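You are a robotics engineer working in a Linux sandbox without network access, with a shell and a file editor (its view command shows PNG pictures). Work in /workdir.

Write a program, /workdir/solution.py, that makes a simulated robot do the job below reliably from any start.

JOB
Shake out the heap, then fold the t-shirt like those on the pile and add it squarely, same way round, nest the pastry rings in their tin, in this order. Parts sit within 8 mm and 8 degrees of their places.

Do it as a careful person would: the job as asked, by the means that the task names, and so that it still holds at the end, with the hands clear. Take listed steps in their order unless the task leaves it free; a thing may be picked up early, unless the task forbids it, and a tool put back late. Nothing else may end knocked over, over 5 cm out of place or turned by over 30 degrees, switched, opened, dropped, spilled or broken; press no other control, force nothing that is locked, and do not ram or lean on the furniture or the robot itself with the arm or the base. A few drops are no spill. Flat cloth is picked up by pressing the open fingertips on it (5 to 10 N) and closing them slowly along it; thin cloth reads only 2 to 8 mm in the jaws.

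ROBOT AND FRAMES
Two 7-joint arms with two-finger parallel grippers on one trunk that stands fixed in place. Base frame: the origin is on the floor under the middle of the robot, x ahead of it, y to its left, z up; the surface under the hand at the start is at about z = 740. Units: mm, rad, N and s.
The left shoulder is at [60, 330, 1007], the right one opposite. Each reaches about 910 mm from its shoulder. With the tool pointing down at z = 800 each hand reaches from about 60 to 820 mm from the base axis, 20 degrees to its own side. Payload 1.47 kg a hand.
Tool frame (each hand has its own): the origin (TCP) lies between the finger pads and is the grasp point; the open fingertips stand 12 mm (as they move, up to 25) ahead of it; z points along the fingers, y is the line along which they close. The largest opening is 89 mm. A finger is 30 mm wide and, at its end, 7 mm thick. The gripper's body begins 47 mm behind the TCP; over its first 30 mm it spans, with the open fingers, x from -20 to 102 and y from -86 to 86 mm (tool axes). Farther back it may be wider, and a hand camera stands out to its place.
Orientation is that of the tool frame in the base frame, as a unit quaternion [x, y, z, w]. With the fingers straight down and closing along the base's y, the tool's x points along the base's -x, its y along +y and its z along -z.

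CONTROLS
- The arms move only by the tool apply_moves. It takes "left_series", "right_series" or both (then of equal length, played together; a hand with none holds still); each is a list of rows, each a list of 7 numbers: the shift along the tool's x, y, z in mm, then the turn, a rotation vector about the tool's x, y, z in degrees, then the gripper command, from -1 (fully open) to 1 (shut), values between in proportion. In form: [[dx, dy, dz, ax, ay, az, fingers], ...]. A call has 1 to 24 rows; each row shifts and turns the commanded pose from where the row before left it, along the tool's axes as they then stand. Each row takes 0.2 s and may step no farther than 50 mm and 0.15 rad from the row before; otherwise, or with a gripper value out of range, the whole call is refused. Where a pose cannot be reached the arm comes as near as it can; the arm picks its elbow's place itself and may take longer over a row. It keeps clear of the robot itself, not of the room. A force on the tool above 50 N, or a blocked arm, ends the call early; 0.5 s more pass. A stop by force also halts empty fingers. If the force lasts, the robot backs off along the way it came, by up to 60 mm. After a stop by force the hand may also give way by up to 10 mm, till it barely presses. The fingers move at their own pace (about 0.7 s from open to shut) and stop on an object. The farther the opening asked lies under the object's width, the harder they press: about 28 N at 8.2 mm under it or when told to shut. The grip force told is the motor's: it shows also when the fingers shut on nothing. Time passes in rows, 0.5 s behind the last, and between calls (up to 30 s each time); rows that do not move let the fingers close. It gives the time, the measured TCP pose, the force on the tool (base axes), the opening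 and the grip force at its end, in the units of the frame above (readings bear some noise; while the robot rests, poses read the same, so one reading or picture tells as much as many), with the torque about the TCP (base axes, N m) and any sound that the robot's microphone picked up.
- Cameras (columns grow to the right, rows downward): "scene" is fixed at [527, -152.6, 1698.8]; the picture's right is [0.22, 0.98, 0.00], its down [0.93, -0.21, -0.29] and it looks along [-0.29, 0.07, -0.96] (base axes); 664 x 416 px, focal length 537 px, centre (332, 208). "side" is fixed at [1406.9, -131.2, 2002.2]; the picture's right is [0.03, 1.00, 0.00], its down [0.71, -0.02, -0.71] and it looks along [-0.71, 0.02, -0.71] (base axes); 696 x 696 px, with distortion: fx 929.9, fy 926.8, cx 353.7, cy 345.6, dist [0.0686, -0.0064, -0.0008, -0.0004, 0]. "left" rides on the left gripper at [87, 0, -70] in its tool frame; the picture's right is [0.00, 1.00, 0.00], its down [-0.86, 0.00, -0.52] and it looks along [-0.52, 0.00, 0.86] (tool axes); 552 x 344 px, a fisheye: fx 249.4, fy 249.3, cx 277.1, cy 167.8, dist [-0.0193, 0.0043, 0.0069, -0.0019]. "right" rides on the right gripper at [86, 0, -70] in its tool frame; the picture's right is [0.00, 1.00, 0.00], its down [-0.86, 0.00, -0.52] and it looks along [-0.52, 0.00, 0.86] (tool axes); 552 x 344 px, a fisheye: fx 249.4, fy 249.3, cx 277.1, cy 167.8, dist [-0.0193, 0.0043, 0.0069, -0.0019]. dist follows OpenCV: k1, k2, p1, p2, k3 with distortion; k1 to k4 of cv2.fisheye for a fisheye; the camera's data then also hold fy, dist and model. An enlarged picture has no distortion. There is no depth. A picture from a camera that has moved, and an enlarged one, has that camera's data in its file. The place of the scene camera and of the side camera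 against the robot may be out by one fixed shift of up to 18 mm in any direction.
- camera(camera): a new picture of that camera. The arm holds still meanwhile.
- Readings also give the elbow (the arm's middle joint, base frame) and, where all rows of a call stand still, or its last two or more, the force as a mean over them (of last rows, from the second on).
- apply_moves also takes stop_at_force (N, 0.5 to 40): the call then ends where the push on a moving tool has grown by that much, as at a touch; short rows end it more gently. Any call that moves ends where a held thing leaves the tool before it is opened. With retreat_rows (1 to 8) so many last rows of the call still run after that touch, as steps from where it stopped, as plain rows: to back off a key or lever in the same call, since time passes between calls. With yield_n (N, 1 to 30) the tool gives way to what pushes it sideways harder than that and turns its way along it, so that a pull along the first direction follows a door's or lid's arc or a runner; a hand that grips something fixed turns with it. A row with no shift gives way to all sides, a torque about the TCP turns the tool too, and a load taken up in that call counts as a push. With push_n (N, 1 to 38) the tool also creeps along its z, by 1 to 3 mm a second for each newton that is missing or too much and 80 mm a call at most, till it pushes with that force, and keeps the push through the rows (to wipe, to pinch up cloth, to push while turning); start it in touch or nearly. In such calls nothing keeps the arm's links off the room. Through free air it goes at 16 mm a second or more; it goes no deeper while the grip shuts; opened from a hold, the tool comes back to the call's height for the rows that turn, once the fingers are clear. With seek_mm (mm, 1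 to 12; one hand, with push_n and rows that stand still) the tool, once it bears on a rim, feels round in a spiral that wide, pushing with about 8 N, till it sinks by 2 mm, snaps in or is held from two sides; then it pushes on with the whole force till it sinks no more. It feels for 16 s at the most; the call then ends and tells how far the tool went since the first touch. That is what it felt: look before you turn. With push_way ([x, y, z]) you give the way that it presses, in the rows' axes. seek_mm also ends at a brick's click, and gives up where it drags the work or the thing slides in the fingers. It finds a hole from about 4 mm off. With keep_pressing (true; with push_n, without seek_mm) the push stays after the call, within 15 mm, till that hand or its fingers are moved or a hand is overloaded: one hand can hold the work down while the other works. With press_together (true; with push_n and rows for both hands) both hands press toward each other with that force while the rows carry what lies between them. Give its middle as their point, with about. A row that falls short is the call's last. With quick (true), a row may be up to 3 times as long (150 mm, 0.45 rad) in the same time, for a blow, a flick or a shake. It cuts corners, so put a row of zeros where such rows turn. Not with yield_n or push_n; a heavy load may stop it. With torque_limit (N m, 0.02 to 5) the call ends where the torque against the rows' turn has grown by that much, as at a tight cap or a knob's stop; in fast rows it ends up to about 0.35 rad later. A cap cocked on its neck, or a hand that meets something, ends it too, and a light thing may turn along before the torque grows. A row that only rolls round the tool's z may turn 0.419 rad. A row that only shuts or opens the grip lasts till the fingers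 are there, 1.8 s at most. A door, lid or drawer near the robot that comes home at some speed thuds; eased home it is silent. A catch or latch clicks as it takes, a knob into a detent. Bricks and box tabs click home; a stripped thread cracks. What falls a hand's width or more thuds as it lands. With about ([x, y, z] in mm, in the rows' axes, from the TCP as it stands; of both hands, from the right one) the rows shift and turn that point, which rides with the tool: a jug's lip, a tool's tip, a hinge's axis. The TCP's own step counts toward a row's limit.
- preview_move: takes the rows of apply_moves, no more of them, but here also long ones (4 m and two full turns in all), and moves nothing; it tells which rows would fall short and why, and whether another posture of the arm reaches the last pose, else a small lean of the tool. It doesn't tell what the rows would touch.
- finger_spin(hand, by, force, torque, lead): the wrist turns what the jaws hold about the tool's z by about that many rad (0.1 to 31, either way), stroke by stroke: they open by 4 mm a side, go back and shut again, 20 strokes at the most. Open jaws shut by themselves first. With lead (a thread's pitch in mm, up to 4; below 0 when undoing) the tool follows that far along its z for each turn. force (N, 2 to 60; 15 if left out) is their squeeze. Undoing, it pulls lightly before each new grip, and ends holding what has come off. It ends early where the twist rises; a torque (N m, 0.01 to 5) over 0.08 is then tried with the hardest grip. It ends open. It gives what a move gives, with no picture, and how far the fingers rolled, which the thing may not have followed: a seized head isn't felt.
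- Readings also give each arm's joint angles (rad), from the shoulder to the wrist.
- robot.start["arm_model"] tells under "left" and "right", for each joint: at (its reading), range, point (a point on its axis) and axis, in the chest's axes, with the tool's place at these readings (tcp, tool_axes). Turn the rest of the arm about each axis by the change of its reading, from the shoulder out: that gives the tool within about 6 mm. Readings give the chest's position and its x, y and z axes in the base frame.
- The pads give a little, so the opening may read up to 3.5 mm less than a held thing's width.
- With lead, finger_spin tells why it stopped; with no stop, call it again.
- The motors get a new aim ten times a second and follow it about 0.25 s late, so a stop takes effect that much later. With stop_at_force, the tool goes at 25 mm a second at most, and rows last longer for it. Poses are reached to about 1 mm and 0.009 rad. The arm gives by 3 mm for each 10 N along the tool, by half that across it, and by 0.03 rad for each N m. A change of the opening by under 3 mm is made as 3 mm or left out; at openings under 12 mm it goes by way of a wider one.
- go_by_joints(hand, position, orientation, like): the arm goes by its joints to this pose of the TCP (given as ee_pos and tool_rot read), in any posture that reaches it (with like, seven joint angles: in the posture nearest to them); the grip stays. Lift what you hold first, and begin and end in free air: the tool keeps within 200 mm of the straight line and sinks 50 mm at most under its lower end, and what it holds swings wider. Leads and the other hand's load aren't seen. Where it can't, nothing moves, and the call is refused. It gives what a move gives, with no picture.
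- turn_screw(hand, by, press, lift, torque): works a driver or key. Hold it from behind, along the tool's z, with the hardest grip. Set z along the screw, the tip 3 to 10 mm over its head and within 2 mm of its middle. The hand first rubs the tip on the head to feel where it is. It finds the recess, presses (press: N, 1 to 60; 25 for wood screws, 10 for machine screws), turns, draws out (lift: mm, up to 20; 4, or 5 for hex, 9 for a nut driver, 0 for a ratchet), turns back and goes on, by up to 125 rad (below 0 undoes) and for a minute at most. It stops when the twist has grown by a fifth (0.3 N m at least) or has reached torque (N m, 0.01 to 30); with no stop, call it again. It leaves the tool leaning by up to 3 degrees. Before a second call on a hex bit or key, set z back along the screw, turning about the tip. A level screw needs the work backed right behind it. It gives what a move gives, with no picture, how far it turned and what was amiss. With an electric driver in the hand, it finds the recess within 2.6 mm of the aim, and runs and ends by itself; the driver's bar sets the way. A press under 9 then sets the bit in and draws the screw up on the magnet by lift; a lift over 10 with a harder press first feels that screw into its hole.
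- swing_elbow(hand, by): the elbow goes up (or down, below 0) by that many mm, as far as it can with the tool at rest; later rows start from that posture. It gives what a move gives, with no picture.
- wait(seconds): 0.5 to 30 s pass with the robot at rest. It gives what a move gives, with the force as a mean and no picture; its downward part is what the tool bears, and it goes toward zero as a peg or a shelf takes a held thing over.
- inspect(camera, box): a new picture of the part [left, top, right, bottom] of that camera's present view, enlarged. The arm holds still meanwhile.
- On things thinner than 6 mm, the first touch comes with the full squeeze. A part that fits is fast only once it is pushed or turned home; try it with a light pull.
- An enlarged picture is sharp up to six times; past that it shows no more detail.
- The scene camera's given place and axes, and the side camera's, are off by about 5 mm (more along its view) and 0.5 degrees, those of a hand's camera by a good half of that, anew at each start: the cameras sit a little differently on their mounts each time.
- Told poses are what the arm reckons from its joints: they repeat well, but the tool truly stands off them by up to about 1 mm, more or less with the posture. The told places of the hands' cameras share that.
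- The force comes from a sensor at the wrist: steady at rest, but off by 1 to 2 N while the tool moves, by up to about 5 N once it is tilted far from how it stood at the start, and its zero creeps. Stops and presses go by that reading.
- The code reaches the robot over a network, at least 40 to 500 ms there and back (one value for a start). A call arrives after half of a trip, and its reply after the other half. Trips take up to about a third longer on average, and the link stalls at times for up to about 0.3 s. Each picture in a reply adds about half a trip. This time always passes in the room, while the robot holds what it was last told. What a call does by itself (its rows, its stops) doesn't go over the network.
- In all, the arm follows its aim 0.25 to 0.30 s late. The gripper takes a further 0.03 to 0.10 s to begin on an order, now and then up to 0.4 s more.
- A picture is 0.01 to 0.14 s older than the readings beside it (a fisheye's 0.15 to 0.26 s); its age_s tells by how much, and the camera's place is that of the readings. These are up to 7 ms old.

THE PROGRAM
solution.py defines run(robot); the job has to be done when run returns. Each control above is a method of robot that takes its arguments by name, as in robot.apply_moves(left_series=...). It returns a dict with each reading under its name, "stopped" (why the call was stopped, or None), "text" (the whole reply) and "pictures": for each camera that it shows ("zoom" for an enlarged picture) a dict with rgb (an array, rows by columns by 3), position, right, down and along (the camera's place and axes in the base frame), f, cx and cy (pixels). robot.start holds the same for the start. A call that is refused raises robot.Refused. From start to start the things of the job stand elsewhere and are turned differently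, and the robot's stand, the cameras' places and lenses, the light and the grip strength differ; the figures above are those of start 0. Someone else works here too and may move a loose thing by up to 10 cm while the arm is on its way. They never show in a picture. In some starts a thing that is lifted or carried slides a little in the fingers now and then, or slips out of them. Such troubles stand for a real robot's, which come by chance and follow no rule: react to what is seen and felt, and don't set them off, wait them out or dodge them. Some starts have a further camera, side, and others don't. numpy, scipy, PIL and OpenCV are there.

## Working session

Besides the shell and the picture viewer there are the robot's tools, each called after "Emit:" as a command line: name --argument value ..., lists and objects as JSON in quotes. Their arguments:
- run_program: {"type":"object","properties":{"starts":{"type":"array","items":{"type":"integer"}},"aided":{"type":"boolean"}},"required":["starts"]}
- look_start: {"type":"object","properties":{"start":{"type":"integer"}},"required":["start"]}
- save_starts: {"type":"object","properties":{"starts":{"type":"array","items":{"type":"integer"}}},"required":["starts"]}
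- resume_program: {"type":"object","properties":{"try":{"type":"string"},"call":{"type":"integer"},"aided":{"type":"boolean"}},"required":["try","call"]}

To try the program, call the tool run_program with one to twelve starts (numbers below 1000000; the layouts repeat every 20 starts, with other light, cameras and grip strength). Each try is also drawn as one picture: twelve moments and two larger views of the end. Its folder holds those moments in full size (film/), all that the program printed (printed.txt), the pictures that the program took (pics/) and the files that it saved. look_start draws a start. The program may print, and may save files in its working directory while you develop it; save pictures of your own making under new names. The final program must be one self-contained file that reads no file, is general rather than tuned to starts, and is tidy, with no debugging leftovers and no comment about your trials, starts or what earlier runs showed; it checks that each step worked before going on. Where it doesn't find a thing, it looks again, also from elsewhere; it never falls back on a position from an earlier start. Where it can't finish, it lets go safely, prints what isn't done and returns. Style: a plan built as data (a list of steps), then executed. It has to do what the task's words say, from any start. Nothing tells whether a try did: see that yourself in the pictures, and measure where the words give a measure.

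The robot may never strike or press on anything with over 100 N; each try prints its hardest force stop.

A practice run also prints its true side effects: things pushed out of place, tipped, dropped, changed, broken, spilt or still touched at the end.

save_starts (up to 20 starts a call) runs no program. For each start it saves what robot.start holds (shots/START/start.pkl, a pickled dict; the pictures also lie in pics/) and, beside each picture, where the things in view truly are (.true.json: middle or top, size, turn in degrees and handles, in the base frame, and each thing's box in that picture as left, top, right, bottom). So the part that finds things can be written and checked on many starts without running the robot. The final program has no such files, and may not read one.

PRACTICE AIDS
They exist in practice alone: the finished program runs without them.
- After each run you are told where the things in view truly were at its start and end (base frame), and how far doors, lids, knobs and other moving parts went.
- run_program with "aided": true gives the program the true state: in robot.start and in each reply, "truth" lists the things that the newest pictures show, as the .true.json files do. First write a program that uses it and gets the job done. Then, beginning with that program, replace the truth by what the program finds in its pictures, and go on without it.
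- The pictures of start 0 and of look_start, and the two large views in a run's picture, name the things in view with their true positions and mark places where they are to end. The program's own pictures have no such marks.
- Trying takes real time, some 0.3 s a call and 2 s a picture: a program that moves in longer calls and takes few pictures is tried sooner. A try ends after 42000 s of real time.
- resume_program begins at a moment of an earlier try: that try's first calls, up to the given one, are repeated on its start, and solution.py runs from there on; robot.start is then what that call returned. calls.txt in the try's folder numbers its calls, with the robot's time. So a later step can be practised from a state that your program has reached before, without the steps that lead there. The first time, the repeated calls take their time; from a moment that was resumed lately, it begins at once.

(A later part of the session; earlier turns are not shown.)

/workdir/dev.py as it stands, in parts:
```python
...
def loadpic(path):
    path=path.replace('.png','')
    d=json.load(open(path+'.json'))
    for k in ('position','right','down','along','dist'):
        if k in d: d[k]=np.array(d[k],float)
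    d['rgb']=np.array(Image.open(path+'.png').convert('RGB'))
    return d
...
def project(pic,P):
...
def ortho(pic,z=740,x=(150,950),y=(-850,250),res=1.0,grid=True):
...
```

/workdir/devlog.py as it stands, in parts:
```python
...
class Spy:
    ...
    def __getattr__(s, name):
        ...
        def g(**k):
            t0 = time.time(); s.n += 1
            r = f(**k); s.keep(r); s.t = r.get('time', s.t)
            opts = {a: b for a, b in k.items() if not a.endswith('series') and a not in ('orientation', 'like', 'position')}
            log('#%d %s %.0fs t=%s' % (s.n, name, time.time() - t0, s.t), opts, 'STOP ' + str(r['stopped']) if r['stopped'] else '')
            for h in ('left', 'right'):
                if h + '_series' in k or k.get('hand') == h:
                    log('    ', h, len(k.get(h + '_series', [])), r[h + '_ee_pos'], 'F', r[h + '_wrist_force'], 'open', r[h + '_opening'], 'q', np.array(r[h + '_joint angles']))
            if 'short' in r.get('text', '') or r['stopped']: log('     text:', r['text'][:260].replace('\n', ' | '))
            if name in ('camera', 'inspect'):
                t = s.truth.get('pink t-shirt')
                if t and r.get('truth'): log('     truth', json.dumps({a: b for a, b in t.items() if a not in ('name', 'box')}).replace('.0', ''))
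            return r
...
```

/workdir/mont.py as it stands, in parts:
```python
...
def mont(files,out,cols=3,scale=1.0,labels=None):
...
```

Emit:
run_program --starts '[0,1,2,3,4,5,6]' --aided true

```text
start 0: the program ran to its end; ended at 195 s after 75 calls; force stops 0; side effects: cafe cup was pushed out of place; picture: runs/007_start0/film.png
truly, at the start (base frame, mm): pink t-shirt middle [494.0, -325.0, 775.0], its own corners (two of the hem, then the upper outer ends) [[428.0, -321.0, 741.0], [486.0, -320.0, 741.0], [529.0, -419.0, 741.0], [439.0, -247.0, 746.0]], the middle of its top edge [580.0, -325.0, 750.0], 19% lying open; ring tin middle [440.0, -21.0, 751.0], turned -74.0 degrees; largest pastry ring middle [464.0, 102.0, 756.0], turned -84.0 degrees; large pastry ring middle [304.0, -40.0, 756.0], turned -67.0 degrees; medium pastry ring middle [263.0, 65.0, 756.0], turned -96.0 degrees; small pastry ring middle [393.0, 164.0, 756.0], turned -84.0 degrees; smallest pastry ring middle [395.0, 75.0, 756.0], turned -80.0 degrees; folded pink t-shirt middle [666.0, 32.0, 771.0], turned -85.0 degrees; folded pink t-shirt middle [666.0, 39.0, 750.0], turned -87.0 degrees; espresso cup middle [353.0, -638.0, 764.0], turned 90.0 degrees; white truffle middle [283.0, -615.0, 753.0], turned -90.0 degrees
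truly, at the end (base frame, mm): pink t-shirt middle [739.0, -14.0, 785.0], its own corners (two of the hem, then the upper outer ends) [[606.0, 14.0, 816.0], [825.0, -19.0, 796.0], [763.0, -79.0, 764.0], [755.0, -62.0, 811.0]], the middle of its top edge [751.0, -127.0, 741.0], 26% lying open; ring tin middle [440.0, -21.0, 751.0], turned -74.0 degrees; largest pastry ring middle [464.0, 102.0, 756.0], turned -84.0 degrees; large pastry ring middle [304.0, -40.0, 756.0], turned -67.0 degrees; medium pastry ring middle [263.0, 65.0, 756.0], turned -96.0 degrees; small pastry ring middle [393.0, 164.0, 756.0], turned -84.0 degrees; smallest pastry ring middle [395.0, 75.0, 756.0], turned -80.0 degrees; folded pink t-shirt middle [666.0, 32.0, 771.0], turned -85.0 degrees; folded pink t-shirt middle [666.0, 39.0, 750.0], turned -87.0 degrees
done

start 1: the program ran to its end; ended at 229 s after 86 calls; force stops 0; side effects: none; picture: runs/007_start1/film.png
truly, at the start (base frame, mm): pink t-shirt middle [494.0, -325.0, 775.0], its own corners (two of the hem, then the upper outer ends) [[428.0, -321.0, 741.0], [486.0, -320.0, 741.0], [528.0, -420.0, 741.0], [439.0, -247.0, 746.0]], the middle of its top edge [580.0, -326.0, 750.0], 19% lying open; ring tin middle [489.0, 75.0, 751.0], turned -102.0 degrees; largest pastry ring middle [373.0, 73.0, 756.0], turned -108.0 degrees; large pastry ring middle [325.0, -51.0, 756.0], turned -74.0 degrees; medium pastry ring middle [263.0, 26.0, 756.0], turned -89.0 degrees; small pastry ring middle [404.0, 158.0, 756.0], turned -69.0 degrees; smallest pastry ring middle [326.0, 161.0, 756.0], turned -56.0 degrees; folded pink t-shirt middle [686.0, -41.0, 771.0], turned -92.0 degrees; folded pink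 t-shirt middle [684.0, -40.0, 750.0], turned -95.0 degrees
truly, at the end (base frame, mm): pink t-shirt middle [812.0, -73.0, 791.0], its own corners (two of the hem, then the upper outer ends) [[785.0, -1.0, 784.0], [726.0, -144.0, 745.0], [829.0, -32.0, 780.0], [808.0, -81.0, 774.0]], the middle of its top edge [822.0, -51.0, 743.0], 18% lying open; ring tin middle [489.0, 75.0, 751.0], turned -102.0 degrees; largest pastry ring middle [373.0, 73.0, 756.0], turned -108.0 degrees; large pastry ring middle [325.0, -51.0, 756.0], turned -74.0 degrees; medium pastry ring middle [263.0, 26.0, 756.0], turned -89.0 degrees; small pastry ring middle [404.0, 158.0, 756.0], turned -69.0 degrees; smallest pastry ring middle [326.0, 161.0, 756.0], turned -56.0 degrees; folded pink t-shirt middle [686.0, -41.0, 771.0], turned -92.0 degrees; folded pink t-shirt middle [684.0, -40.0, 750.0], turned -95.0 degrees; checked napkin middle [838.0, -331.0, 766.0], its own corners [[832.0, -343.0, 741.0], [761.0, -424.0, 746.0], [949.0, -332.0, 744.0], [888.0, -226.0, 740.0]], 19% lying open
done

start 2: the program ran to its end; ended at 186 s after 74 calls; force stops 0; side effects: none; picture: runs/007_start2/film.png
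truly, at the start (base frame, mm): pink t-shirt middle [486.0, -335.0, 775.0], its own corners (two of the hem, then the upper outer ends) [[552.0, -339.0, 741.0], [494.0, -340.0, 741.0], [451.0, -241.0, 741.0], [541.0, -414.0, 746.0]], the middle of its top edge [400.0, -335.0, 750.0], 19% lying open; ring tin middle [403.0, -33.0, 751.0], turned -63.0 degrees; largest pastry ring middle [412.0, 79.0, 756.0], turned -96.0 degrees; large pastry ring middle [302.0, -19.0, 756.0], turned -77.0 degrees; medium pastry ring middle [333.0, 60.0, 756.0], turned -84.0 degrees; small pastry ring middle [428.0, 148.0, 756.0], turned -75.0 degrees; smallest pastry ring middle [284.0, 38.0, 756.0], turned -81.0 degrees; folded pink t-shirt middle [646.0, 10.0, 771.0], turned -101.0 degrees; folded pink t-shirt middle [644.0, 10.0, 750.0], turned -104.0 degrees; espresso cup middle [353.0, -638.0, 764.0], turned 90.0 degrees; white truffle middle [283.0, -615.0, 753.0], turned -90.0 degrees
truly, at the end (base frame, mm): pink t-shirt middle [450.0, -361.0, 756.0], its own corners (two of the hem, then the upper outer ends) [[567.0, -337.0, 763.0], [340.0, -391.0, 768.0], [432.0, -373.0, 749.0], [438.0, -345.0, 758.0]], the middle of its top edge [312.0, -369.0, 742.0], 28% lying open; ring tin middle [403.0, -33.0, 751.0], turned -63.0 degrees; largest pastry ring middle [412.0, 79.0, 756.0], turned -96.0 degrees; large pastry ring middle [302.0, -19.0, 756.0], turned -77.0 degrees; medium pastry ring middle [333.0, 60.0, 756.0], turned -84.0 degrees; small pastry ring middle [428.0, 148.0, 756.0], turned -75.0 degrees; smallest pastry ring middle [284.0, 38.0, 756.0], turned -81.0 degrees; folded pink t-shirt middle [646.0, 10.0, 771.0], turned -101.0 degrees; folded pink t-shirt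 middle [644.0, 10.0, 750.0], turned -104.0 degrees
done

start 3: the program ran to its end; ended at 228 s after 85 calls; force stops 1, the hardest at 50 N; side effects: none; picture: runs/007_start3/film.png
truly, at the start (base frame, mm): pink t-shirt middle [486.0, -335.0, 775.0], its own corners (two of the hem, then the upper outer ends) [[552.0, -339.0, 741.0], [494.0, -340.0, 741.0], [451.0, -241.0, 741.0], [541.0, -414.0, 746.0]], the middle of its top edge [400.0, -335.0, 750.0], 19% lying open; ring tin middle [384.0, -54.0, 751.0], turned -116.0 degrees; largest pastry ring middle [428.0, 75.0, 756.0], turned -79.0 degrees; large pastry ring middle [293.0, -50.0, 756.0], turned -78.0 degrees; medium pastry ring middle [262.0, 59.0, 756.0], turned -81.0 degrees; small pastry ring middle [352.0, 136.0, 756.0], turned -77.0 degrees; smallest pastry ring middle [360.0, 66.0, 756.0], turned -111.0 degrees; folded pink t-shirt middle [634.0, -9.0, 771.0], turned -89.0 degrees; folded pink t-shirt middle [632.0, -6.0, 750.0], turned -91.0 degrees; espresso cup middle [353.0, -638.0, 764.0], turned 90.0 degrees; white truffle middle [283.0, -615.0, 753.0], turned -90.0 degrees; mini canele middle [355.0, -725.0, 756.0], turned -90.0 degrees; mini tartlet middle [283.0, -688.0, 751.0], turned -90.0 degrees; serving board middle [528.0, -778.0, 747.0], turned -90.0 degrees
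truly, at the end (base frame, mm): pink t-shirt middle [706.0, -52.0, 804.0], its own corners (two of the hem, then the upper outer ends) [[723.0, 20.0, 785.0], [726.0, -93.0, 792.0], [732.0, -23.0, 810.0], [712.0, -75.0, 791.0]], the middle of its top edge [754.0, -26.0, 744.0], 18% lying open; ring tin middle [384.0, -54.0, 751.0], turned -116.0 degrees; largest pastry ring middle [428.0, 75.0, 756.0], turned -79.0 degrees; large pastry ring middle [293.0, -50.0, 756.0], turned -78.0 degrees; medium pastry ring middle [262.0, 59.0, 756.0], turned -81.0 degrees; small pastry ring middle [352.0, 136.0, 756.0], turned -77.0 degrees; smallest pastry ring middle [360.0, 66.0, 756.0], turned -111.0 degrees; folded pink t-shirt middle [634.0, -9.0, 771.0], turned -89.0 degrees; folded pink t-shirt middle [632.0, -6.0, 750.0], turned -91.0 degrees; checked napkin middle [838.0, -331.0, 765.0], its own corners [[832.0, -343.0, 741.0], [761.0, -424.0, 745.0], [949.0, -332.0, 744.0], [888.0, -226.0, 740.0]], 19% lying open
done

start 4: the program ran to its end; ended at 69 s after 28 calls; force stops 0; side effects: none; picture: runs/007_start4/film.png
truly, at the start (base frame, mm): pink t-shirt middle [486.0, -335.0, 775.0], its own corners (two of the hem, then the upper outer ends) [[552.0, -339.0, 741.0], [494.0, -340.0, 741.0], [451.0, -241.0, 741.0], [541.0, -413.0, 746.0]], the middle of its top edge [400.0, -335.0, 750.0], 19% lying open; ring tin middle [395.0, -61.0, 751.0], turned -59.0 degrees; largest pastry ring middle [502.0, 72.0, 756.0], turned -84.0 degrees; large pastry ring middle [403.0, 36.0, 756.0], turned -75.0 degrees; medium pastry ring middle [330.0, 40.0, 756.0], turned -106.0 degrees; small pastry ring middle [370.0, 110.0, 756.0], turned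 -77.0 degrees; smallest pastry ring middle [303.0, 135.0, 756.0], turned -65.0 degrees; folded pink t-shirt middle [680.0, -32.0, 771.0], turned -86.0 degrees; folded pink t-shirt middle [681.0, -27.0, 750.0], turned -88.0 degrees; espresso cup middle [353.0, -638.0, 764.0], turned 90.0 degrees; white truffle middle [283.0, -615.0, 753.0], turned -90.0 degrees; checked napkin middle [838.0, -331.0, 766.0], its own corners [[832.0, -343.0, 741.0], [761.0, -419.0, 746.0], [949.0, -332.0, 744.0], [888.0, -226.0, 740.0]], 19% lying open; mini canele middle [355.0, -725.0, 756.0], turned -90.0 degrees
truly, at the end (base frame, mm): pink t-shirt middle [332.0, -563.0, 762.0], its own corners (two of the hem, then the upper outer ends) [[424.0, -541.0, 757.0], [342.0, -535.0, 748.0], [411.0, -603.0, 757.0], [483.0, -548.0, 748.0]], the middle of its top edge [412.0, -578.0, 754.0], 23% lying open; ring tin middle [395.0, -61.0, 751.0], turned -59.0 degrees; largest pastry ring middle [502.0, 72.0, 756.0], turned -84.0 degrees; large pastry ring middle [403.0, 36.0, 756.0], turned -75.0 degrees; medium pastry ring middle [330.0, 40.0, 756.0], turned -106.0 degrees; small pastry ring middle [370.0, 110.0, 756.0], turned -77.0 degrees; smallest pastry ring middle [303.0, 135.0, 756.0], turned -65.0 degrees; folded pink t-shirt middle [681.0, -27.0, 750.0], turned -88.0 degrees; folded pink t-shirt middle [680.0, -32.0, 771.0], turned -86.0 degrees
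error Fail('left holds a hem')

start 5: the program ran to its end; ended at 222 s after 89 calls; force stops 0; side effects: none; picture: runs/007_start5/film.png
truly, at the start (base frame, mm): pink t-shirt middle [494.0, -325.0, 775.0], its own corners (two of the hem, then the upper outer ends) [[428.0, -321.0, 741.0], [486.0, -320.0, 741.0], [529.0, -419.0, 741.0], [439.0, -247.0, 746.0]], the middle of its top edge [580.0, -325.0, 750.0], 19% lying open; ring tin middle [405.0, -54.0, 751.0], turned -101.0 degrees; largest pastry ring middle [394.0, 68.0, 756.0], turned -108.0 degrees; large pastry ring middle [323.0, -22.0, 756.0], turned -95.0 degrees; medium pastry ring middle [315.0, 64.0, 756.0], turned -54.0 degrees; small pastry ring middle [408.0, 138.0, 756.0], turned -104.0 degrees; smallest pastry ring middle [284.0, 160.0, 756.0], turned -97.0 degrees; espresso cup middle [353.0, -638.0, 764.0], turned 90.0 degrees; white truffle middle [283.0, -615.0, 753.0], turned -90.0 degrees; folded pink t-shirt middle [611.0, -72.0, 771.0], turned -78.0 degrees
truly, at the end (base frame, mm): pink t-shirt middle [603.0, -74.0, 800.0], its own corners (two of the hem, then the upper outer ends) [[689.0, 10.0, 793.0], [719.0, -123.0, 783.0], [624.0, -125.0, 802.0], [584.0, -44.0, 799.0]], the middle of its top edge [705.0, -58.0, 788.0], 25% lying open; ring tin middle [405.0, -54.0, 751.0], turned -101.0 degrees; largest pastry ring middle [394.0, 68.0, 756.0], turned -108.0 degrees; large pastry ring middle [323.0, -22.0, 756.0], turned -95.0 degrees; medium pastry ring middle [315.0, 64.0, 756.0], turned -54.0 degrees; small pastry ring middle [408.0, 138.0, 756.0], turned -104.0 degrees; smallest pastry ring middle [284.0, 160.0, 756.0], turned -97.0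 degrees; folded pink t-shirt middle [611.0, -72.0, 771.0], turned -78.0 degrees; folded pink t-shirt middle [610.0, -62.0, 750.0], turned -81.0 degrees
done

start 6: the program ran to its end; ended at 170 s after 74 calls; force stops 0; side effects: none; picture: runs/007_start6/film.png
truly, at the start (base frame, mm): pink t-shirt middle [494.0, -325.0, 775.0], its own corners (two of the hem, then the upper outer ends) [[428.0, -321.0, 741.0], [486.0, -320.0, 741.0], [528.0, -420.0, 741.0], [439.0, -247.0, 746.0]], the middle of its top edge [580.0, -326.0, 750.0], 19% lying open; ring tin middle [467.0, -33.0, 751.0], turned -69.0 degrees; largest pastry ring middle [388.0, 84.0, 756.0], turned -94.0 degrees; large pastry ring middle [323.0, -40.0, 756.0], turned -82.0 degrees; medium pastry ring middle [298.0, 51.0, 756.0], turned -85.0 degrees; small pastry ring middle [457.0, 87.0, 756.0], turned -118.0 degrees; smallest pastry ring middle [432.0, 165.0, 756.0], turned -107.0 degrees; folded pink t-shirt middle [670.0, -4.0, 771.0], turned -99.0 degrees; folded pink t-shirt middle [668.0, -6.0, 750.0], turned -101.0 degrees
truly, at the end (base frame, mm): pink t-shirt middle [683.0, 0.0, 797.0], its own corners (two of the hem, then the upper outer ends) [[762.0, -18.0, 787.0], [618.0, -37.0, 827.0], [788.0, -24.0, 741.0], [703.0, 96.0, 759.0]], the middle of its top edge [774.0, -29.0, 807.0], 25% lying open; ring tin middle [467.0, -33.0, 751.0], turned -69.0 degrees; largest pastry ring middle [388.0, 84.0, 756.0], turned -94.0 degrees; large pastry ring middle [323.0, -40.0, 756.0], turned -82.0 degrees; medium pastry ring middle [298.0, 51.0, 756.0], turned -85.0 degrees; small pastry ring middle [457.0, 87.0, 756.0], turned -118.0 degrees; smallest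 pastry ring middle [432.0, 165.0, 756.0], turned -107.0 degrees; folded pink t-shirt middle [670.0, -4.0, 771.0], turned -99.0 degrees; folded pink t-shirt middle [668.0, -6.0, 750.0], turned -101.0 degrees; checked napkin middle [838.0, -331.0, 766.0], its own corners [[832.0, -343.0, 741.0], [761.0, -419.0, 746.0], [949.0, -332.0, 744.0], [888.0, -226.0, 740.0]], 19% lying open
done
```

```bash
cd /workdir && cat >> dev.py <<'E'
def looks(run):
    """(call no, pic path, truth dict) of the inspect/camera calls of a run logged by devlog"""
    L=open(f'/workdir/runs/{run}/log.txt').read().split('\n'); out=[]
    files=[f for f in sorted(glob.glob(f'/workdir/runs/{run}/pics/*.png')) if not f.split('/')[-1].startswith('000')]
    k=0
    for i,l in enumerate(L):
        m=re.match(r'#(\d+) (camera|inspect)',l)
        if m:
            t=re.match(r'\s+truth (\{.*\})',L[i+1]) if i+1<len(L) else None
            if k<len(files): out.append((int(m[1]),files[k],json.loads(t[1]) if t else None))
            k+=1
    return out
def topview(f,t=None,x=(180,800),y=(-680,-60),res=1.5,z=744):
    im=ortho(loadpic(f),z=z,x=x,y=y,res=res,grid=False)
    for gx in range(200,x[1],100):
        for gy in range(-700,y[1],100):
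            if gx>x[0] and gy>y[0]: cv2.drawMarker(im,(int((y[1]-gy)/res),int((x[1]-gx)/res)),(255,255,0),0,4)
    if t:
        for p,col in zip(t['own_corners']+[t['neck']],[(0,255,0),(0,255,255),(255,255,0),(255,128,0),(255,255,255)]): cv2.circle(im,(int((y[1]-p[1])/res),int((x[1]-p[0])/res)),3,col,-1)
    return im
E
grep -v -E "^#|^ " runs/007_start5/log.txt | cut -c1-150; python -c "
from dev import *; from mont import mont
ims=[];lab=[]
for s in range(7):
    Z=[l for l in looks(f'007_start{s}') if 'zoom' in l[1]]
    print(s,len(Z))
    for k in range(1,6):
        if k<len(Z): ims.append(topview(Z[k][1],Z[k][2],res=2.2)); lab.append(f'{s} #{Z[k][0]}')
        else: ims.append(np.zeros((10,10,3),np.uint8)); lab.append('')
mont(ims,'viz/a.png',5,1,lab)
"
```

```text
heap [491.1, -327.4] [494.0, -325.0, 775.0]
tip [356.0, -316.0] dist 238.7 truth (3, np.float64(12.806248474865697))
pinch left [374.4, -332.9] spin -42.7 lean 6.2 W 40
pinched {'left': 3.6}
left holds (3, 21)
tip [476.0, -404.0] dist 333.4 truth (1, np.float64(54.70831746635972))
pinch right [463.4, -382.4] spin -59.7 lean 0.0 W 40
pinched {'right': 7.2}
stretch 358.1 -> 446.8 open 3.6 7.2
HOLD (3, 21) (1, 113)
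sleeve 2 [439.0, -586.0] [434.0, -592.0]
pinch right [422.5, -569.8] spin -62.6 lean 0.0 W 40
pinched {'right': 3.6}
stretch 420.0 -> 464.1 open 3.6 3.6
HOLD (3, 21) (2, 29)
hem left 0 [547.0, -235.0] [546.0, -238.0]
hem right 1 [515.0, -556.0] [514.0, -550.0]
pinch left [516.1, -256.1] spin -95.7 lean 10.9 W 40
pinch right [488.2, -526.3] spin -95.7 lean 0.0 W 40
pinched {'left': 6.8, 'right': 6.8}
stretch 262.5 -> 302.0 open 3.2 3.6
FLAT away 0.9
frame [709.1, -350.7] -177.4 len 413.2
sleeve fold 1 [244.5, 202.5]
pinch right [472.7, -536.0] spin 2.6 lean 0.0 W 40
pinched {'right': 6.0}
hem fold 1 [46.2, 155.4]
pinch right [646.8, -481.0] spin 2.6 lean 0.0 W 40
pinched {'right': 6.0}
sleeve fold -1 [268.6, -195.0]
pinch right [433.3, -196.0] spin 2.6 lean 0.0 W 40
pinched {'right': 7.6}
hem fold -1 [19.7, -119.7]
pinch right [663.3, -261.0] spin 2.6 lean 0.0 W 40
pinched {'right': 6.8}
widest [44.8, -96.8]
pinch right [689.8, -351.6] spin -87.4 lean 0.0 W 40
pinched {'right': 5.6}
packet [189.9, -93.5] [407.8, 88.9] edge 189.9 -4.7
touch 739.5
packet grip 5.2
0 9
1 12
2 10Traceback (most recent call last):
  File "<string>", line 5, in <module>
    Z=[l for l in looks(f'007_start{s}') if 'zoom' in l[1]]
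                  ~~~~~^^^^^^^^^^^^^^^^^
  File "/workdir/dev.py", line 72, in looks
    if k<len(files): out.append((int(m[1]),files[k],json.loads(t[1]) if t else None))
                                                    ~~~~~~~~~~^^^^^^
    return _default_decoder.decode(s)
           ~~~~~~~~~~~~~~~~~~~~~~~^^^
    obj, end = self.raw_decode(s, idx=_w(s, 0).end())
               ~~~~~~~~~~~~~~~^^^^^^^^^^^^^^^^^^^^^^^
    obj, end = self.scan_once(s, idx)
               ~~~~~~~~~~~~~~^^^^^^^^
json.decoder.JSONDecodeError: Expecting ',' delimiter: line 1 column 234 (char 233)
```

View /workdir/viz/a.png

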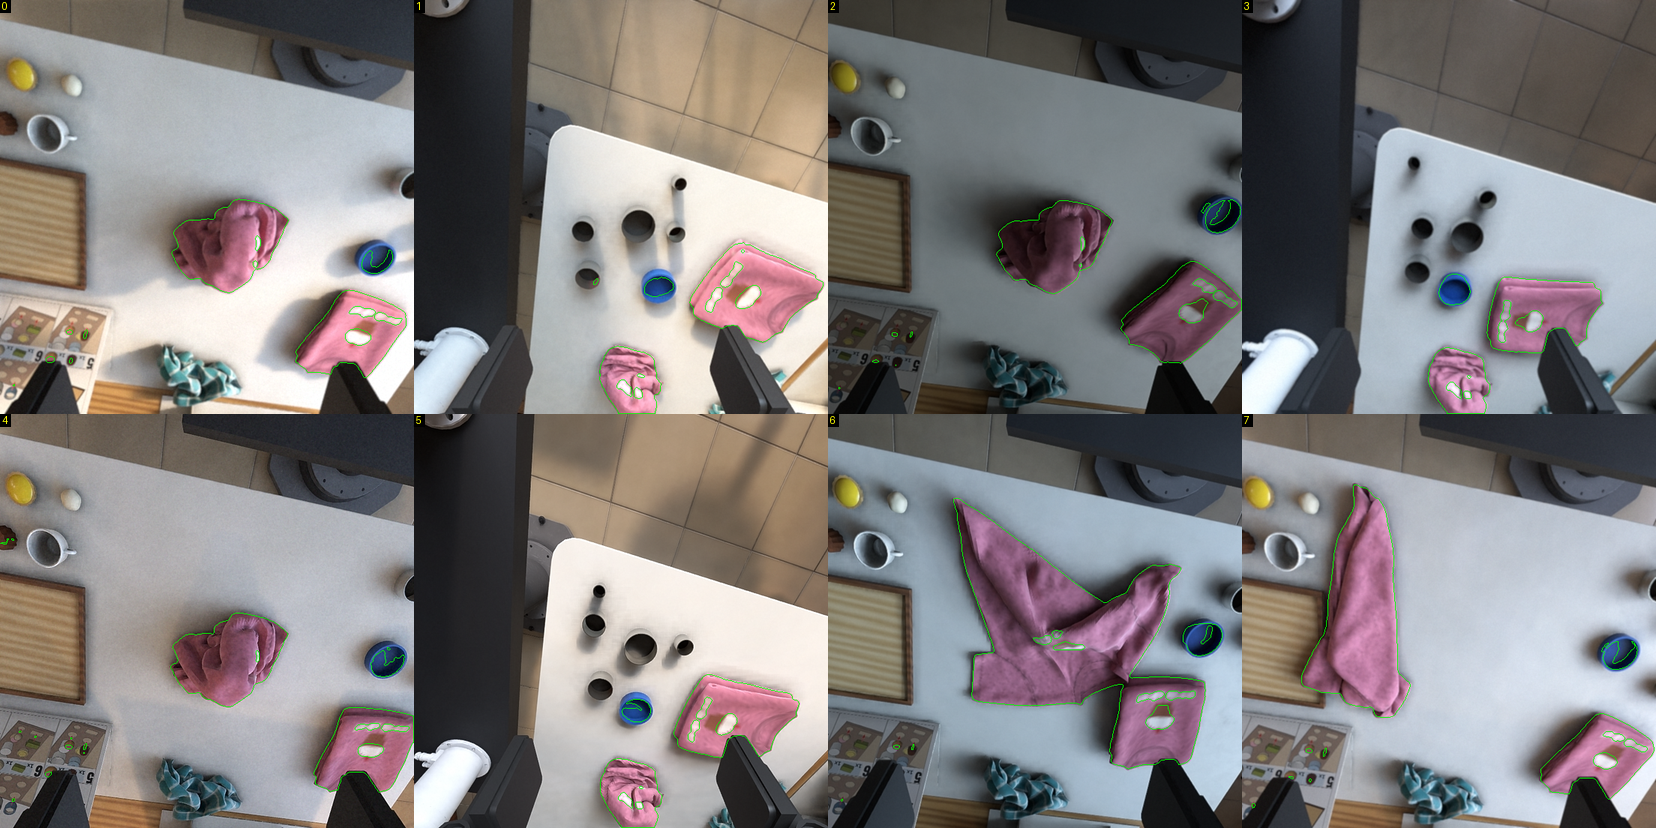

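```bash
cd /workdir && sed -i 's/json.loads(t\[1\]) if t else None/json.loads(re.sub(r"open\\": 0(\\d)",r"open\\": 0.0\\1",t[1]).replace("\\\\","")) if t else None/' dev.py && sed -i "s/.replace('.0', '')/.replace('.0,', ',').replace('.0]', ']')/" devlog.py && python -c "
from dev import *; from mont import mont
ims=[];lab=[]
for s in range(7):
    Z=[l for l in looks(f'007_start{s}') if 'zoom' in l[1]]
    print(s,len(Z))
    for k in range(1,6):
        if k<len(Z): ims.append(topview(Z[k][1],Z[k][2],res=2.2)); lab.append(f'{s} #{Z[k][0]}')
        else: ims.append(np.zeros((10,10,3),np.uint8)); lab.append('')
mont(ims,'viz/b.png',5,1,lab)
"
```

```text
0 9
1 12
2 10
3 12
4 4
5 12
6 9
```

View /workdir/viz/b.png

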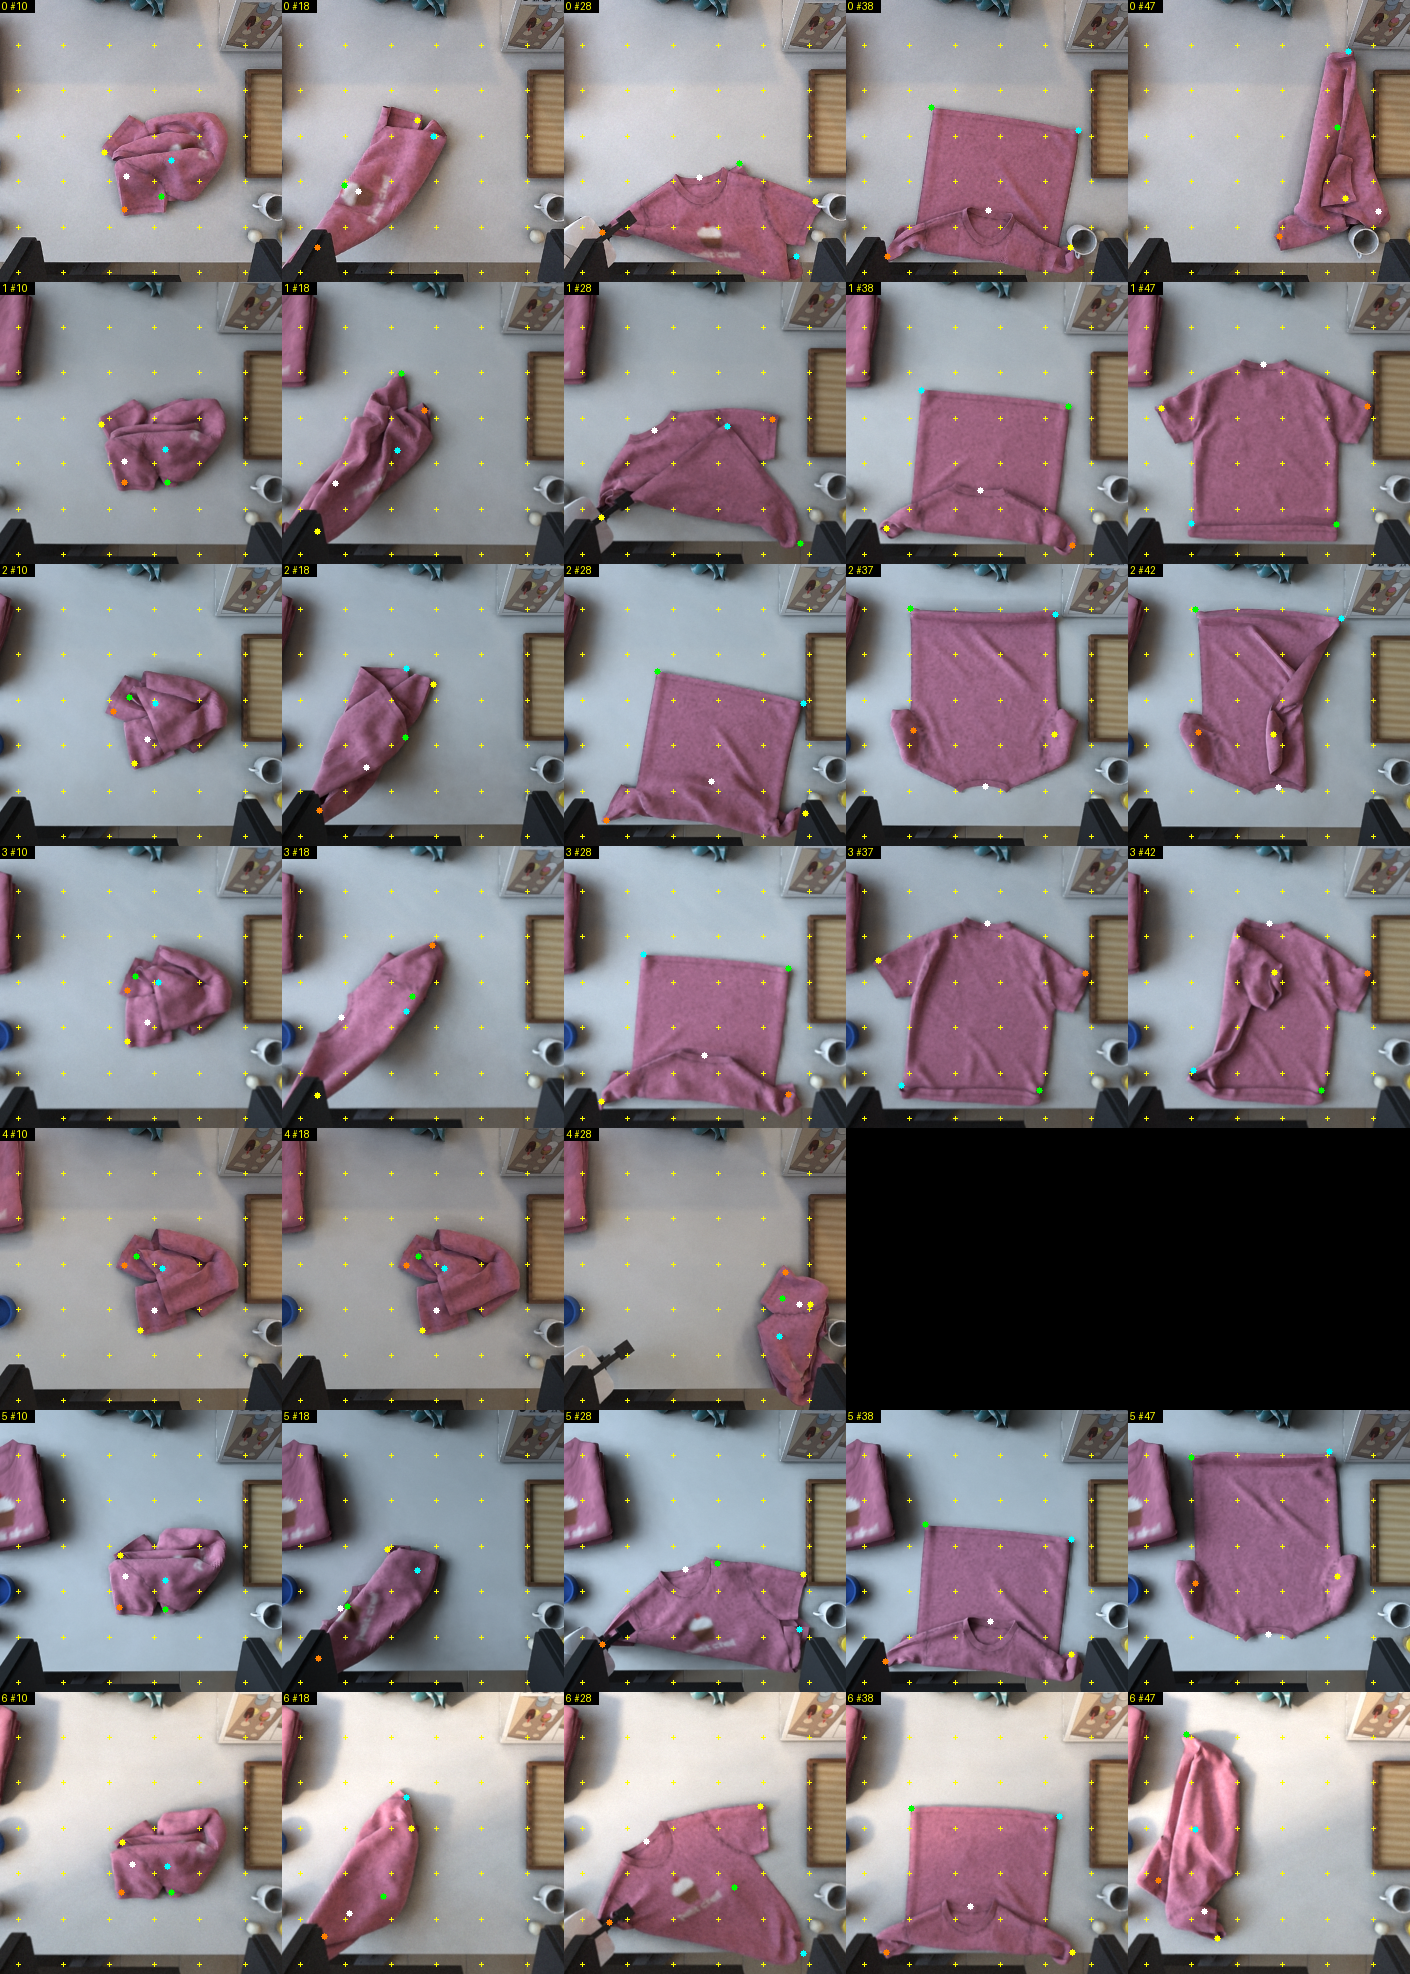

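```bash
cd /workdir && python -c "
from dev import *; from mont import mont
ims=[];lab=[]
for s in (1,3,5,2):
    Z=[l for l in looks(f'007_start{s}') if 'zoom' in l[1]]
    k0={1:6,3:5,5:6,2:5}[s]
    Z=Z[k0:]
    for k in range(6):
        k2=k if k<5 or s!=3 else 5
        if k<len(Z):
            last=(k==len(Z)-1)
            ims.append(topview(Z[k2][1],Z[k2][2],res=1.9,**(dict(x=(420,920),y=(-270,230),z=785) if last else dict(x=(220,740),y=(-620,-120))))); lab.append(f'{s} #{Z[k2][0]}')
        else: ims.append(np.zeros((10,10,3),np.uint8)); lab.append('')
mont(ims,'viz/b.png',6,1,lab)
"; for s in 0 6 4; do echo == $s; grep -E -B3 -A3 "STOP|^stretch|^pinched" runs/007_start$s/log.txt | grep -v truth | cut -c1-170 | tail -n 0; done; grep -E "STOP|text|^stretch|^pinched|HOLD|FLAT|touch|packet" runs/007_start[01234]/log.txt | cut -c15-200 | grep -v "text:" | cut -c1-130
```

```text
== 0
== 6
== 4
0/log.txt:pinched {'left': 4.1}
0/log.txt:pinched {'right': 5.5}
0/log.txt:#22 apply_moves 157s t=56.3 {'stop_at_force': 4} STOP stopped in row 8 (right hand): the force on the tool changed by as
0/log.txt:stretch 389.3 -> 454.1 open 4.1 6.1
0/log.txt:HOLD (3, 19) (1, 57)
0/log.txt:pinched {'right': 5.2}
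0/log.txt:#32 apply_moves 77s t=80.1 {'stop_at_force': 4} STOP stopped in row 7 (right hand): the force on the tool changed by as 
0/log.txt:stretch 422.5 -> 476.2 open 4.1 5.2
0/log.txt:HOLD (3, 19) (2, 27)
0/log.txt:pinched {'left': 6.7, 'right': 6.7}
0/log.txt:#42 apply_moves 65s t=111.9 {'stop_at_force': 4} STOP stopped in row 7 (left hand): the held thing left the tool; the co
0/log.txt:stretch 269.7 -> 339.1 open 0.0 6.1
0/log.txt:FLAT away 0.4
0/log.txt:pinched {'right': 8.1}
0/log.txt:pinched {'right': 6.4}
0/log.txt:packet [143.6, -98.1] [390.9, 53.2] edge 143.6 -22.4
0/log.txt:touch 796.9
0/log.txt:packet grip 2.9
1/log.txt:pinched {'left': 2.5}
1/log.txt:pinched {'right': 3.2}
1/log.txt:stretch 397.1 -> 487.1 open 2.5 3.2
1/log.txt:HOLD (2, 32) (0, 32)
1/log.txt:pinched {'right': 3.6}
1/log.txt:#32 apply_moves 71s t=74.9 {'stop_at_force': 4} STOP stopped in row 8 (left hand): the force on the tool changed by as m
1/log.txt:stretch 405.8 -> 475.0 open 2.5 3.6
1/log.txt:HOLD (2, 30) (3, 25)
1/log.txt:pinched {'left': 6.1, 'right': 6.5}
1/log.txt:#42 apply_moves 43s t=100.7 {'stop_at_force': 4} STOP stopped in row 5 (right hand): the force on the tool changed by as
1/log.txt:stretch 270.3 -> 308.6 open 3.2 3.6
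1/log.txt:FLAT toward 0.9
1/log.txt:pinched {'right': 5.8}
1/log.txt:pinched {'right': 6.8}
1/log.txt:pinched {'right': 4.0}
1/log.txt:pinched {'right': 8.6}
1/log.txt:pinched {'right': 7.2}
1/log.txt:packet [198.1, -103.7] [398.3, 96.5] edge 198.1 -2.7
1/log.txt:packet grip 10.8
2/log.txt:pinched {'left': 4.9}
2/log.txt:pinched {'right': 6.5}
2/log.txt:#22 apply_moves 81s t=61.0 {'stop_at_force': 4} STOP stopped in row 8 (left hand): the force on the tool changed by as m
2/log.txt:stretch 388.9 -> 476.4 open 4.9 7.3
2/log.txt:HOLD (3, 19) (2, 37)
2/log.txt:pinched {'left': 3.5, 'right': 3.5}
2/log.txt:#32 apply_moves 47s t=88.2 {'stop_at_force': 4} STOP stopped in row 6 (right hand): the force on the tool changed by as 
2/log.txt:stretch 269.0 -> 304.7 open 3.5 3.5
2/log.txt:FLAT away 0.9
2/log.txt:pinched {'right': 8.1}
2/log.txt:pinched {'right': 4.3}
2/log.txt:pinched {'right': 7.3}
2/log.txt:pinched {'right': 5.1}
2/log.txt:packet [126.5, -101.3] [395.4, 92.0] edge 126.5 -2.9
2/log.txt:touch 822.7
2/log.txt:packet grip 35.6
3/log.txt:pinched {'left': 4.4}
3/log.txt:pinched {'right': 3.9}
3/log.txt:#22 apply_moves 70s t=68.5 {'stop_at_force': 4} STOP stopped in row 8 (right hand): the force on the tool changed by as 
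3/log.txt:stretch 418.3 -> 490.2 open 2.8 4.4
3/log.txt:HOLD (2, 27) (3, 29)
3/log.txt:pinched {'left': 3.2, 'right': 4.8}
3/log.txt:#32 apply_moves 53s t=94.3 {'stop_at_force': 4} STOP stopped in row 7 (left hand): the force on the tool changed by as m
3/log.txt:stretch 268.7 -> 319.6 open 3.2 3.9
3/log.txt:FLAT toward 0.9
3/log.txt:pinched {'right': 3.9}
3/log.txt:pinched {'right': 4.8}
3/log.txt:#49 apply_moves 20s t=141.7 {'push_n': 9} STOP stopped in row 3 (right hand): the force on the tool passed its limit at 
3/log.txt:pinched {'right': 29.9}
3/log.txt:pinched {'right': 4.8}
3/log.txt:pinched {'right': 3.9}
3/log.txt:pinched {'right': 6.4}
3/log.txt:packet [191.5, -103.0] [399.6, 94.3] edge 191.5 -4.9
3/log.txt:#70 apply_moves 47s t=204.5 {'stop_at_force': 3} STOP stopped in row 5 (right hand): the force on the tool changed by as
3/log.txt:touch 740.0
3/log.txt:packet grip 8.5
4/log.txt:pinched {'left': 51.5}
4/log.txt:pinched {'right': 5.9}
4/log.txt:stretch 417.7 -> 510.5 open 0.0 4.8
4/log.txt:HOLD (1, 522) (1, 156)
```

View /workdir/viz/b.png

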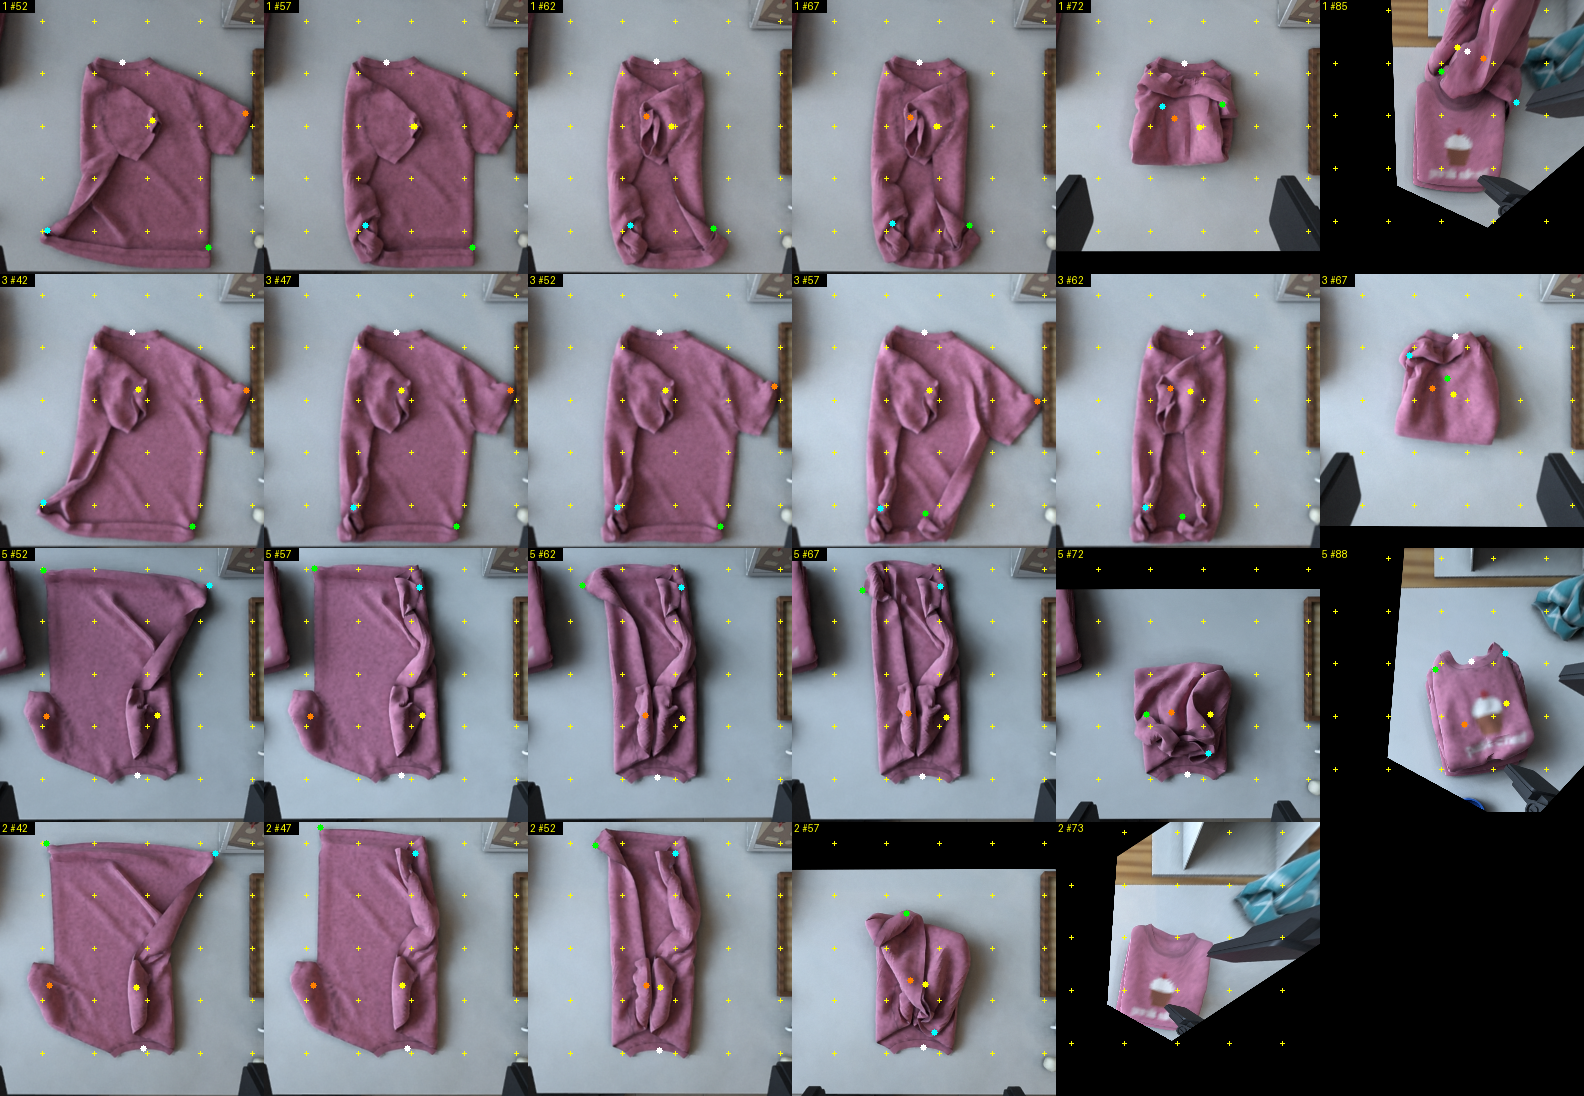

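```bash
cd /workdir && grep -E -A3 "STOP" runs/007_start3/log.txt | grep -E "text|STOP" | cut -c1-330 | tail -6; grep -A22 "^packet grip" runs/007_start1/log.txt | cut -c1-260 | grep -v truth; python -c "
from dev import *; from mont import mont
ims=[];lab=[]
for s in (1,3,5):
    Z=[l for l in looks(f'007_start{s}')]
    for k,f,t in [z for z in Z if 'right' not in z[1]][-6:]:
        p=loadpic(f); im=p['rgb']
        if 'zoom' not in f:
            c=project(p,np.array(t['centre'],float)); w=int(190*p['f']/np.linalg.norm(p['position']-t['centre']))
            im=cv2.getRectSubPix(im,(2*w,2*w),(float(c[0]),float(c[1])))
        ims.append(cv2.resize(im,(280,280),interpolation=cv2.INTER_AREA if im.shape[0]>280 else cv2.INTER_CUBIC)); lab.append(f'{s} #{k}')
mont(ims,'viz/b.png',6,1,lab)
"
```

```text
#32 apply_moves 53s t=94.3 {'stop_at_force': 4} STOP stopped in row 7 (left hand): the force on the tool changed by as much as was asked; the commanded pose now lies on the row's line, as far along as the tool got
     text: time: 94.3 | left_ee_pos: [448.2, -206.2, 1212.5] | left_tool_rot: [-0.688, 0.69, -0.222, -0.035] | left_wrist_force: [0.3, -3.4, -0.3] | left_moment: [-0.1, 0.05, -0.04] | left_opening: 3.2 | left_grasp_force: 11.5 | left_joint angles: [0.663, 0.45, 0.471, 0.932, -0.25, 1.
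#49 apply_moves 20s t=141.7 {'push_n': 9} STOP stopped in row 3 (right hand): the force on the tool passed its limit at 50 N (the readings are from after the stop); the commanded pose is now the measured one
     text: time: 141.7 | left_ee_pos: [330.5, 0.0, 1048.2] | left_tool_rot: [0.907, -0.422, -0.002, 0.0] | left_wrist_force: [0.3, 0.4, -0.2] | left_moment: [-0.07, 0.04, 0.01] | left_opening: 40.5 | left_grasp_force: 0.2 | left_joint angles: [0.482, -0.188, 0.365, 1.995, 0.072, 1.328
#70 apply_moves 47s t=204.5 {'stop_at_force': 3} STOP stopped in row 5 (right hand): the force on the tool changed by as much as was asked; the commanded pose now lies on the row's line, as far along as the tool got
     text: time: 204.5 | left_ee_pos: [330.4, 0.1, 1048.2] | left_tool_rot: [0.907, -0.422, -0.002, 0.0] | left_wrist_force: [0.3, 0.7, 0.0] | left_moment: [-0.1, 0.04, 0.0] | left_opening: 40.5 | left_grasp_force: 0.1 | left_joint angles: [0.482, -0.188, 0.365, 1.995, 0.072, 1.328, -
packet grip 10.8
#76 apply_moves 113s t=214.4 {} 
     right 8 [587.7, -360.3, 1055.2] F [0.3, -0.7, -0.5] open 10.1 q [2.0, -0.5, -1.7, 1.5, -0.5, 1.5, 1.9]
#77 camera 11s t=214.4 {'camera': 'side'} 
#78 apply_moves 257s t=221.0 {} 
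     right 24 [660.1, -181.9, 1056.5] F [0.1, -0.3, -0.7] open 9.4 q [2.7, -1.0, -1.6, 1.1, -1.1, 1.8, -0.8]
#79 apply_moves 54s t=222.7 {} 
     right 9 [782.2, -76.6, 1043.9] F [0.9, -0.2, -2.1] open 8.6 q [3.1, -1.2, -1.6, 0.8, -1.6, 1.5, -0.8]
     text: time: 222.7 | left_ee_pos: [331.6, -0.2, 1048.3] | left_tool_rot: [0.906, -0.423, -0.004, -0.001] | left_wrist_force: [0.0, 0.5, 0.3] | left_moment: [-0.07, 0.0, 0.0] | left_opening: 40.3 | left_grasp_force: 0.1 | left_joint angles: [0.443, -0.185, 
#80 camera 6s t=222.7 {'camera': 'side'} 
#81 apply_moves 60s t=224.6 {} 
     right 11 [787.1, -72.5, 1039.5] F [-0.2, -0.8, -1.4] open 8.6 q [3.1, -1.2, -1.6, 0.8, -1.6, 1.4, -0.8]
     text: time: 224.6 | left_ee_pos: [331.5, -0.3, 1048.3] | left_tool_rot: [0.906, -0.423, -0.004, -0.001] | left_wrist_force: [-0.1, 0.5, 0.3] | left_moment: [-0.07, -0.01, 0.0] | left_opening: 40.3 | left_grasp_force: 0.0 | left_joint angles: [0.443, -0.18
#82 camera 7s t=224.6 {'camera': 'side'} 
#83 apply_moves 52s t=227.0 {} 
     right 9 [564.3, -37.6, 850.8] F [0.2, -0.6, -0.8] open 30.2 q [2.6, -1.1, -1.7, 2.2, -2.0, 1.3, 0.3]
     text: time: 227.0 | left_ee_pos: [331.5, -0.3, 1048.3] | left_tool_rot: [0.906, -0.423, -0.004, -0.001] | left_wrist_force: [-0.1, 0.4, 0.4] | left_moment: [-0.05, 0.0, 0.0] | left_opening: 40.3 | left_grasp_force: 0.0 | left_joint angles: [0.443, -0.183,
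#84 apply_moves 7s t=228.4 {'quick': True} 
     right 4 [560.5, -39.8, 886.6] F [-0.1, -0.6, -0.9] open 44.3 q [2.5, -1.1, -1.6, 2.2, -1.9, 1.3, 0.3]
     text: time: 228.4 | left_ee_pos: [331.5, -0.4, 1048.3] | left_tool_rot: [0.906, -0.423, -0.004, -0.001] | left_wrist_force: [-0.1, 0.4, 0.2] | left_moment: [-0.06, 0.0, 0.0] | left_opening: 40.3 | left_grasp_force: 0.2 | left_joint angles: [0.443, -0.183,
```

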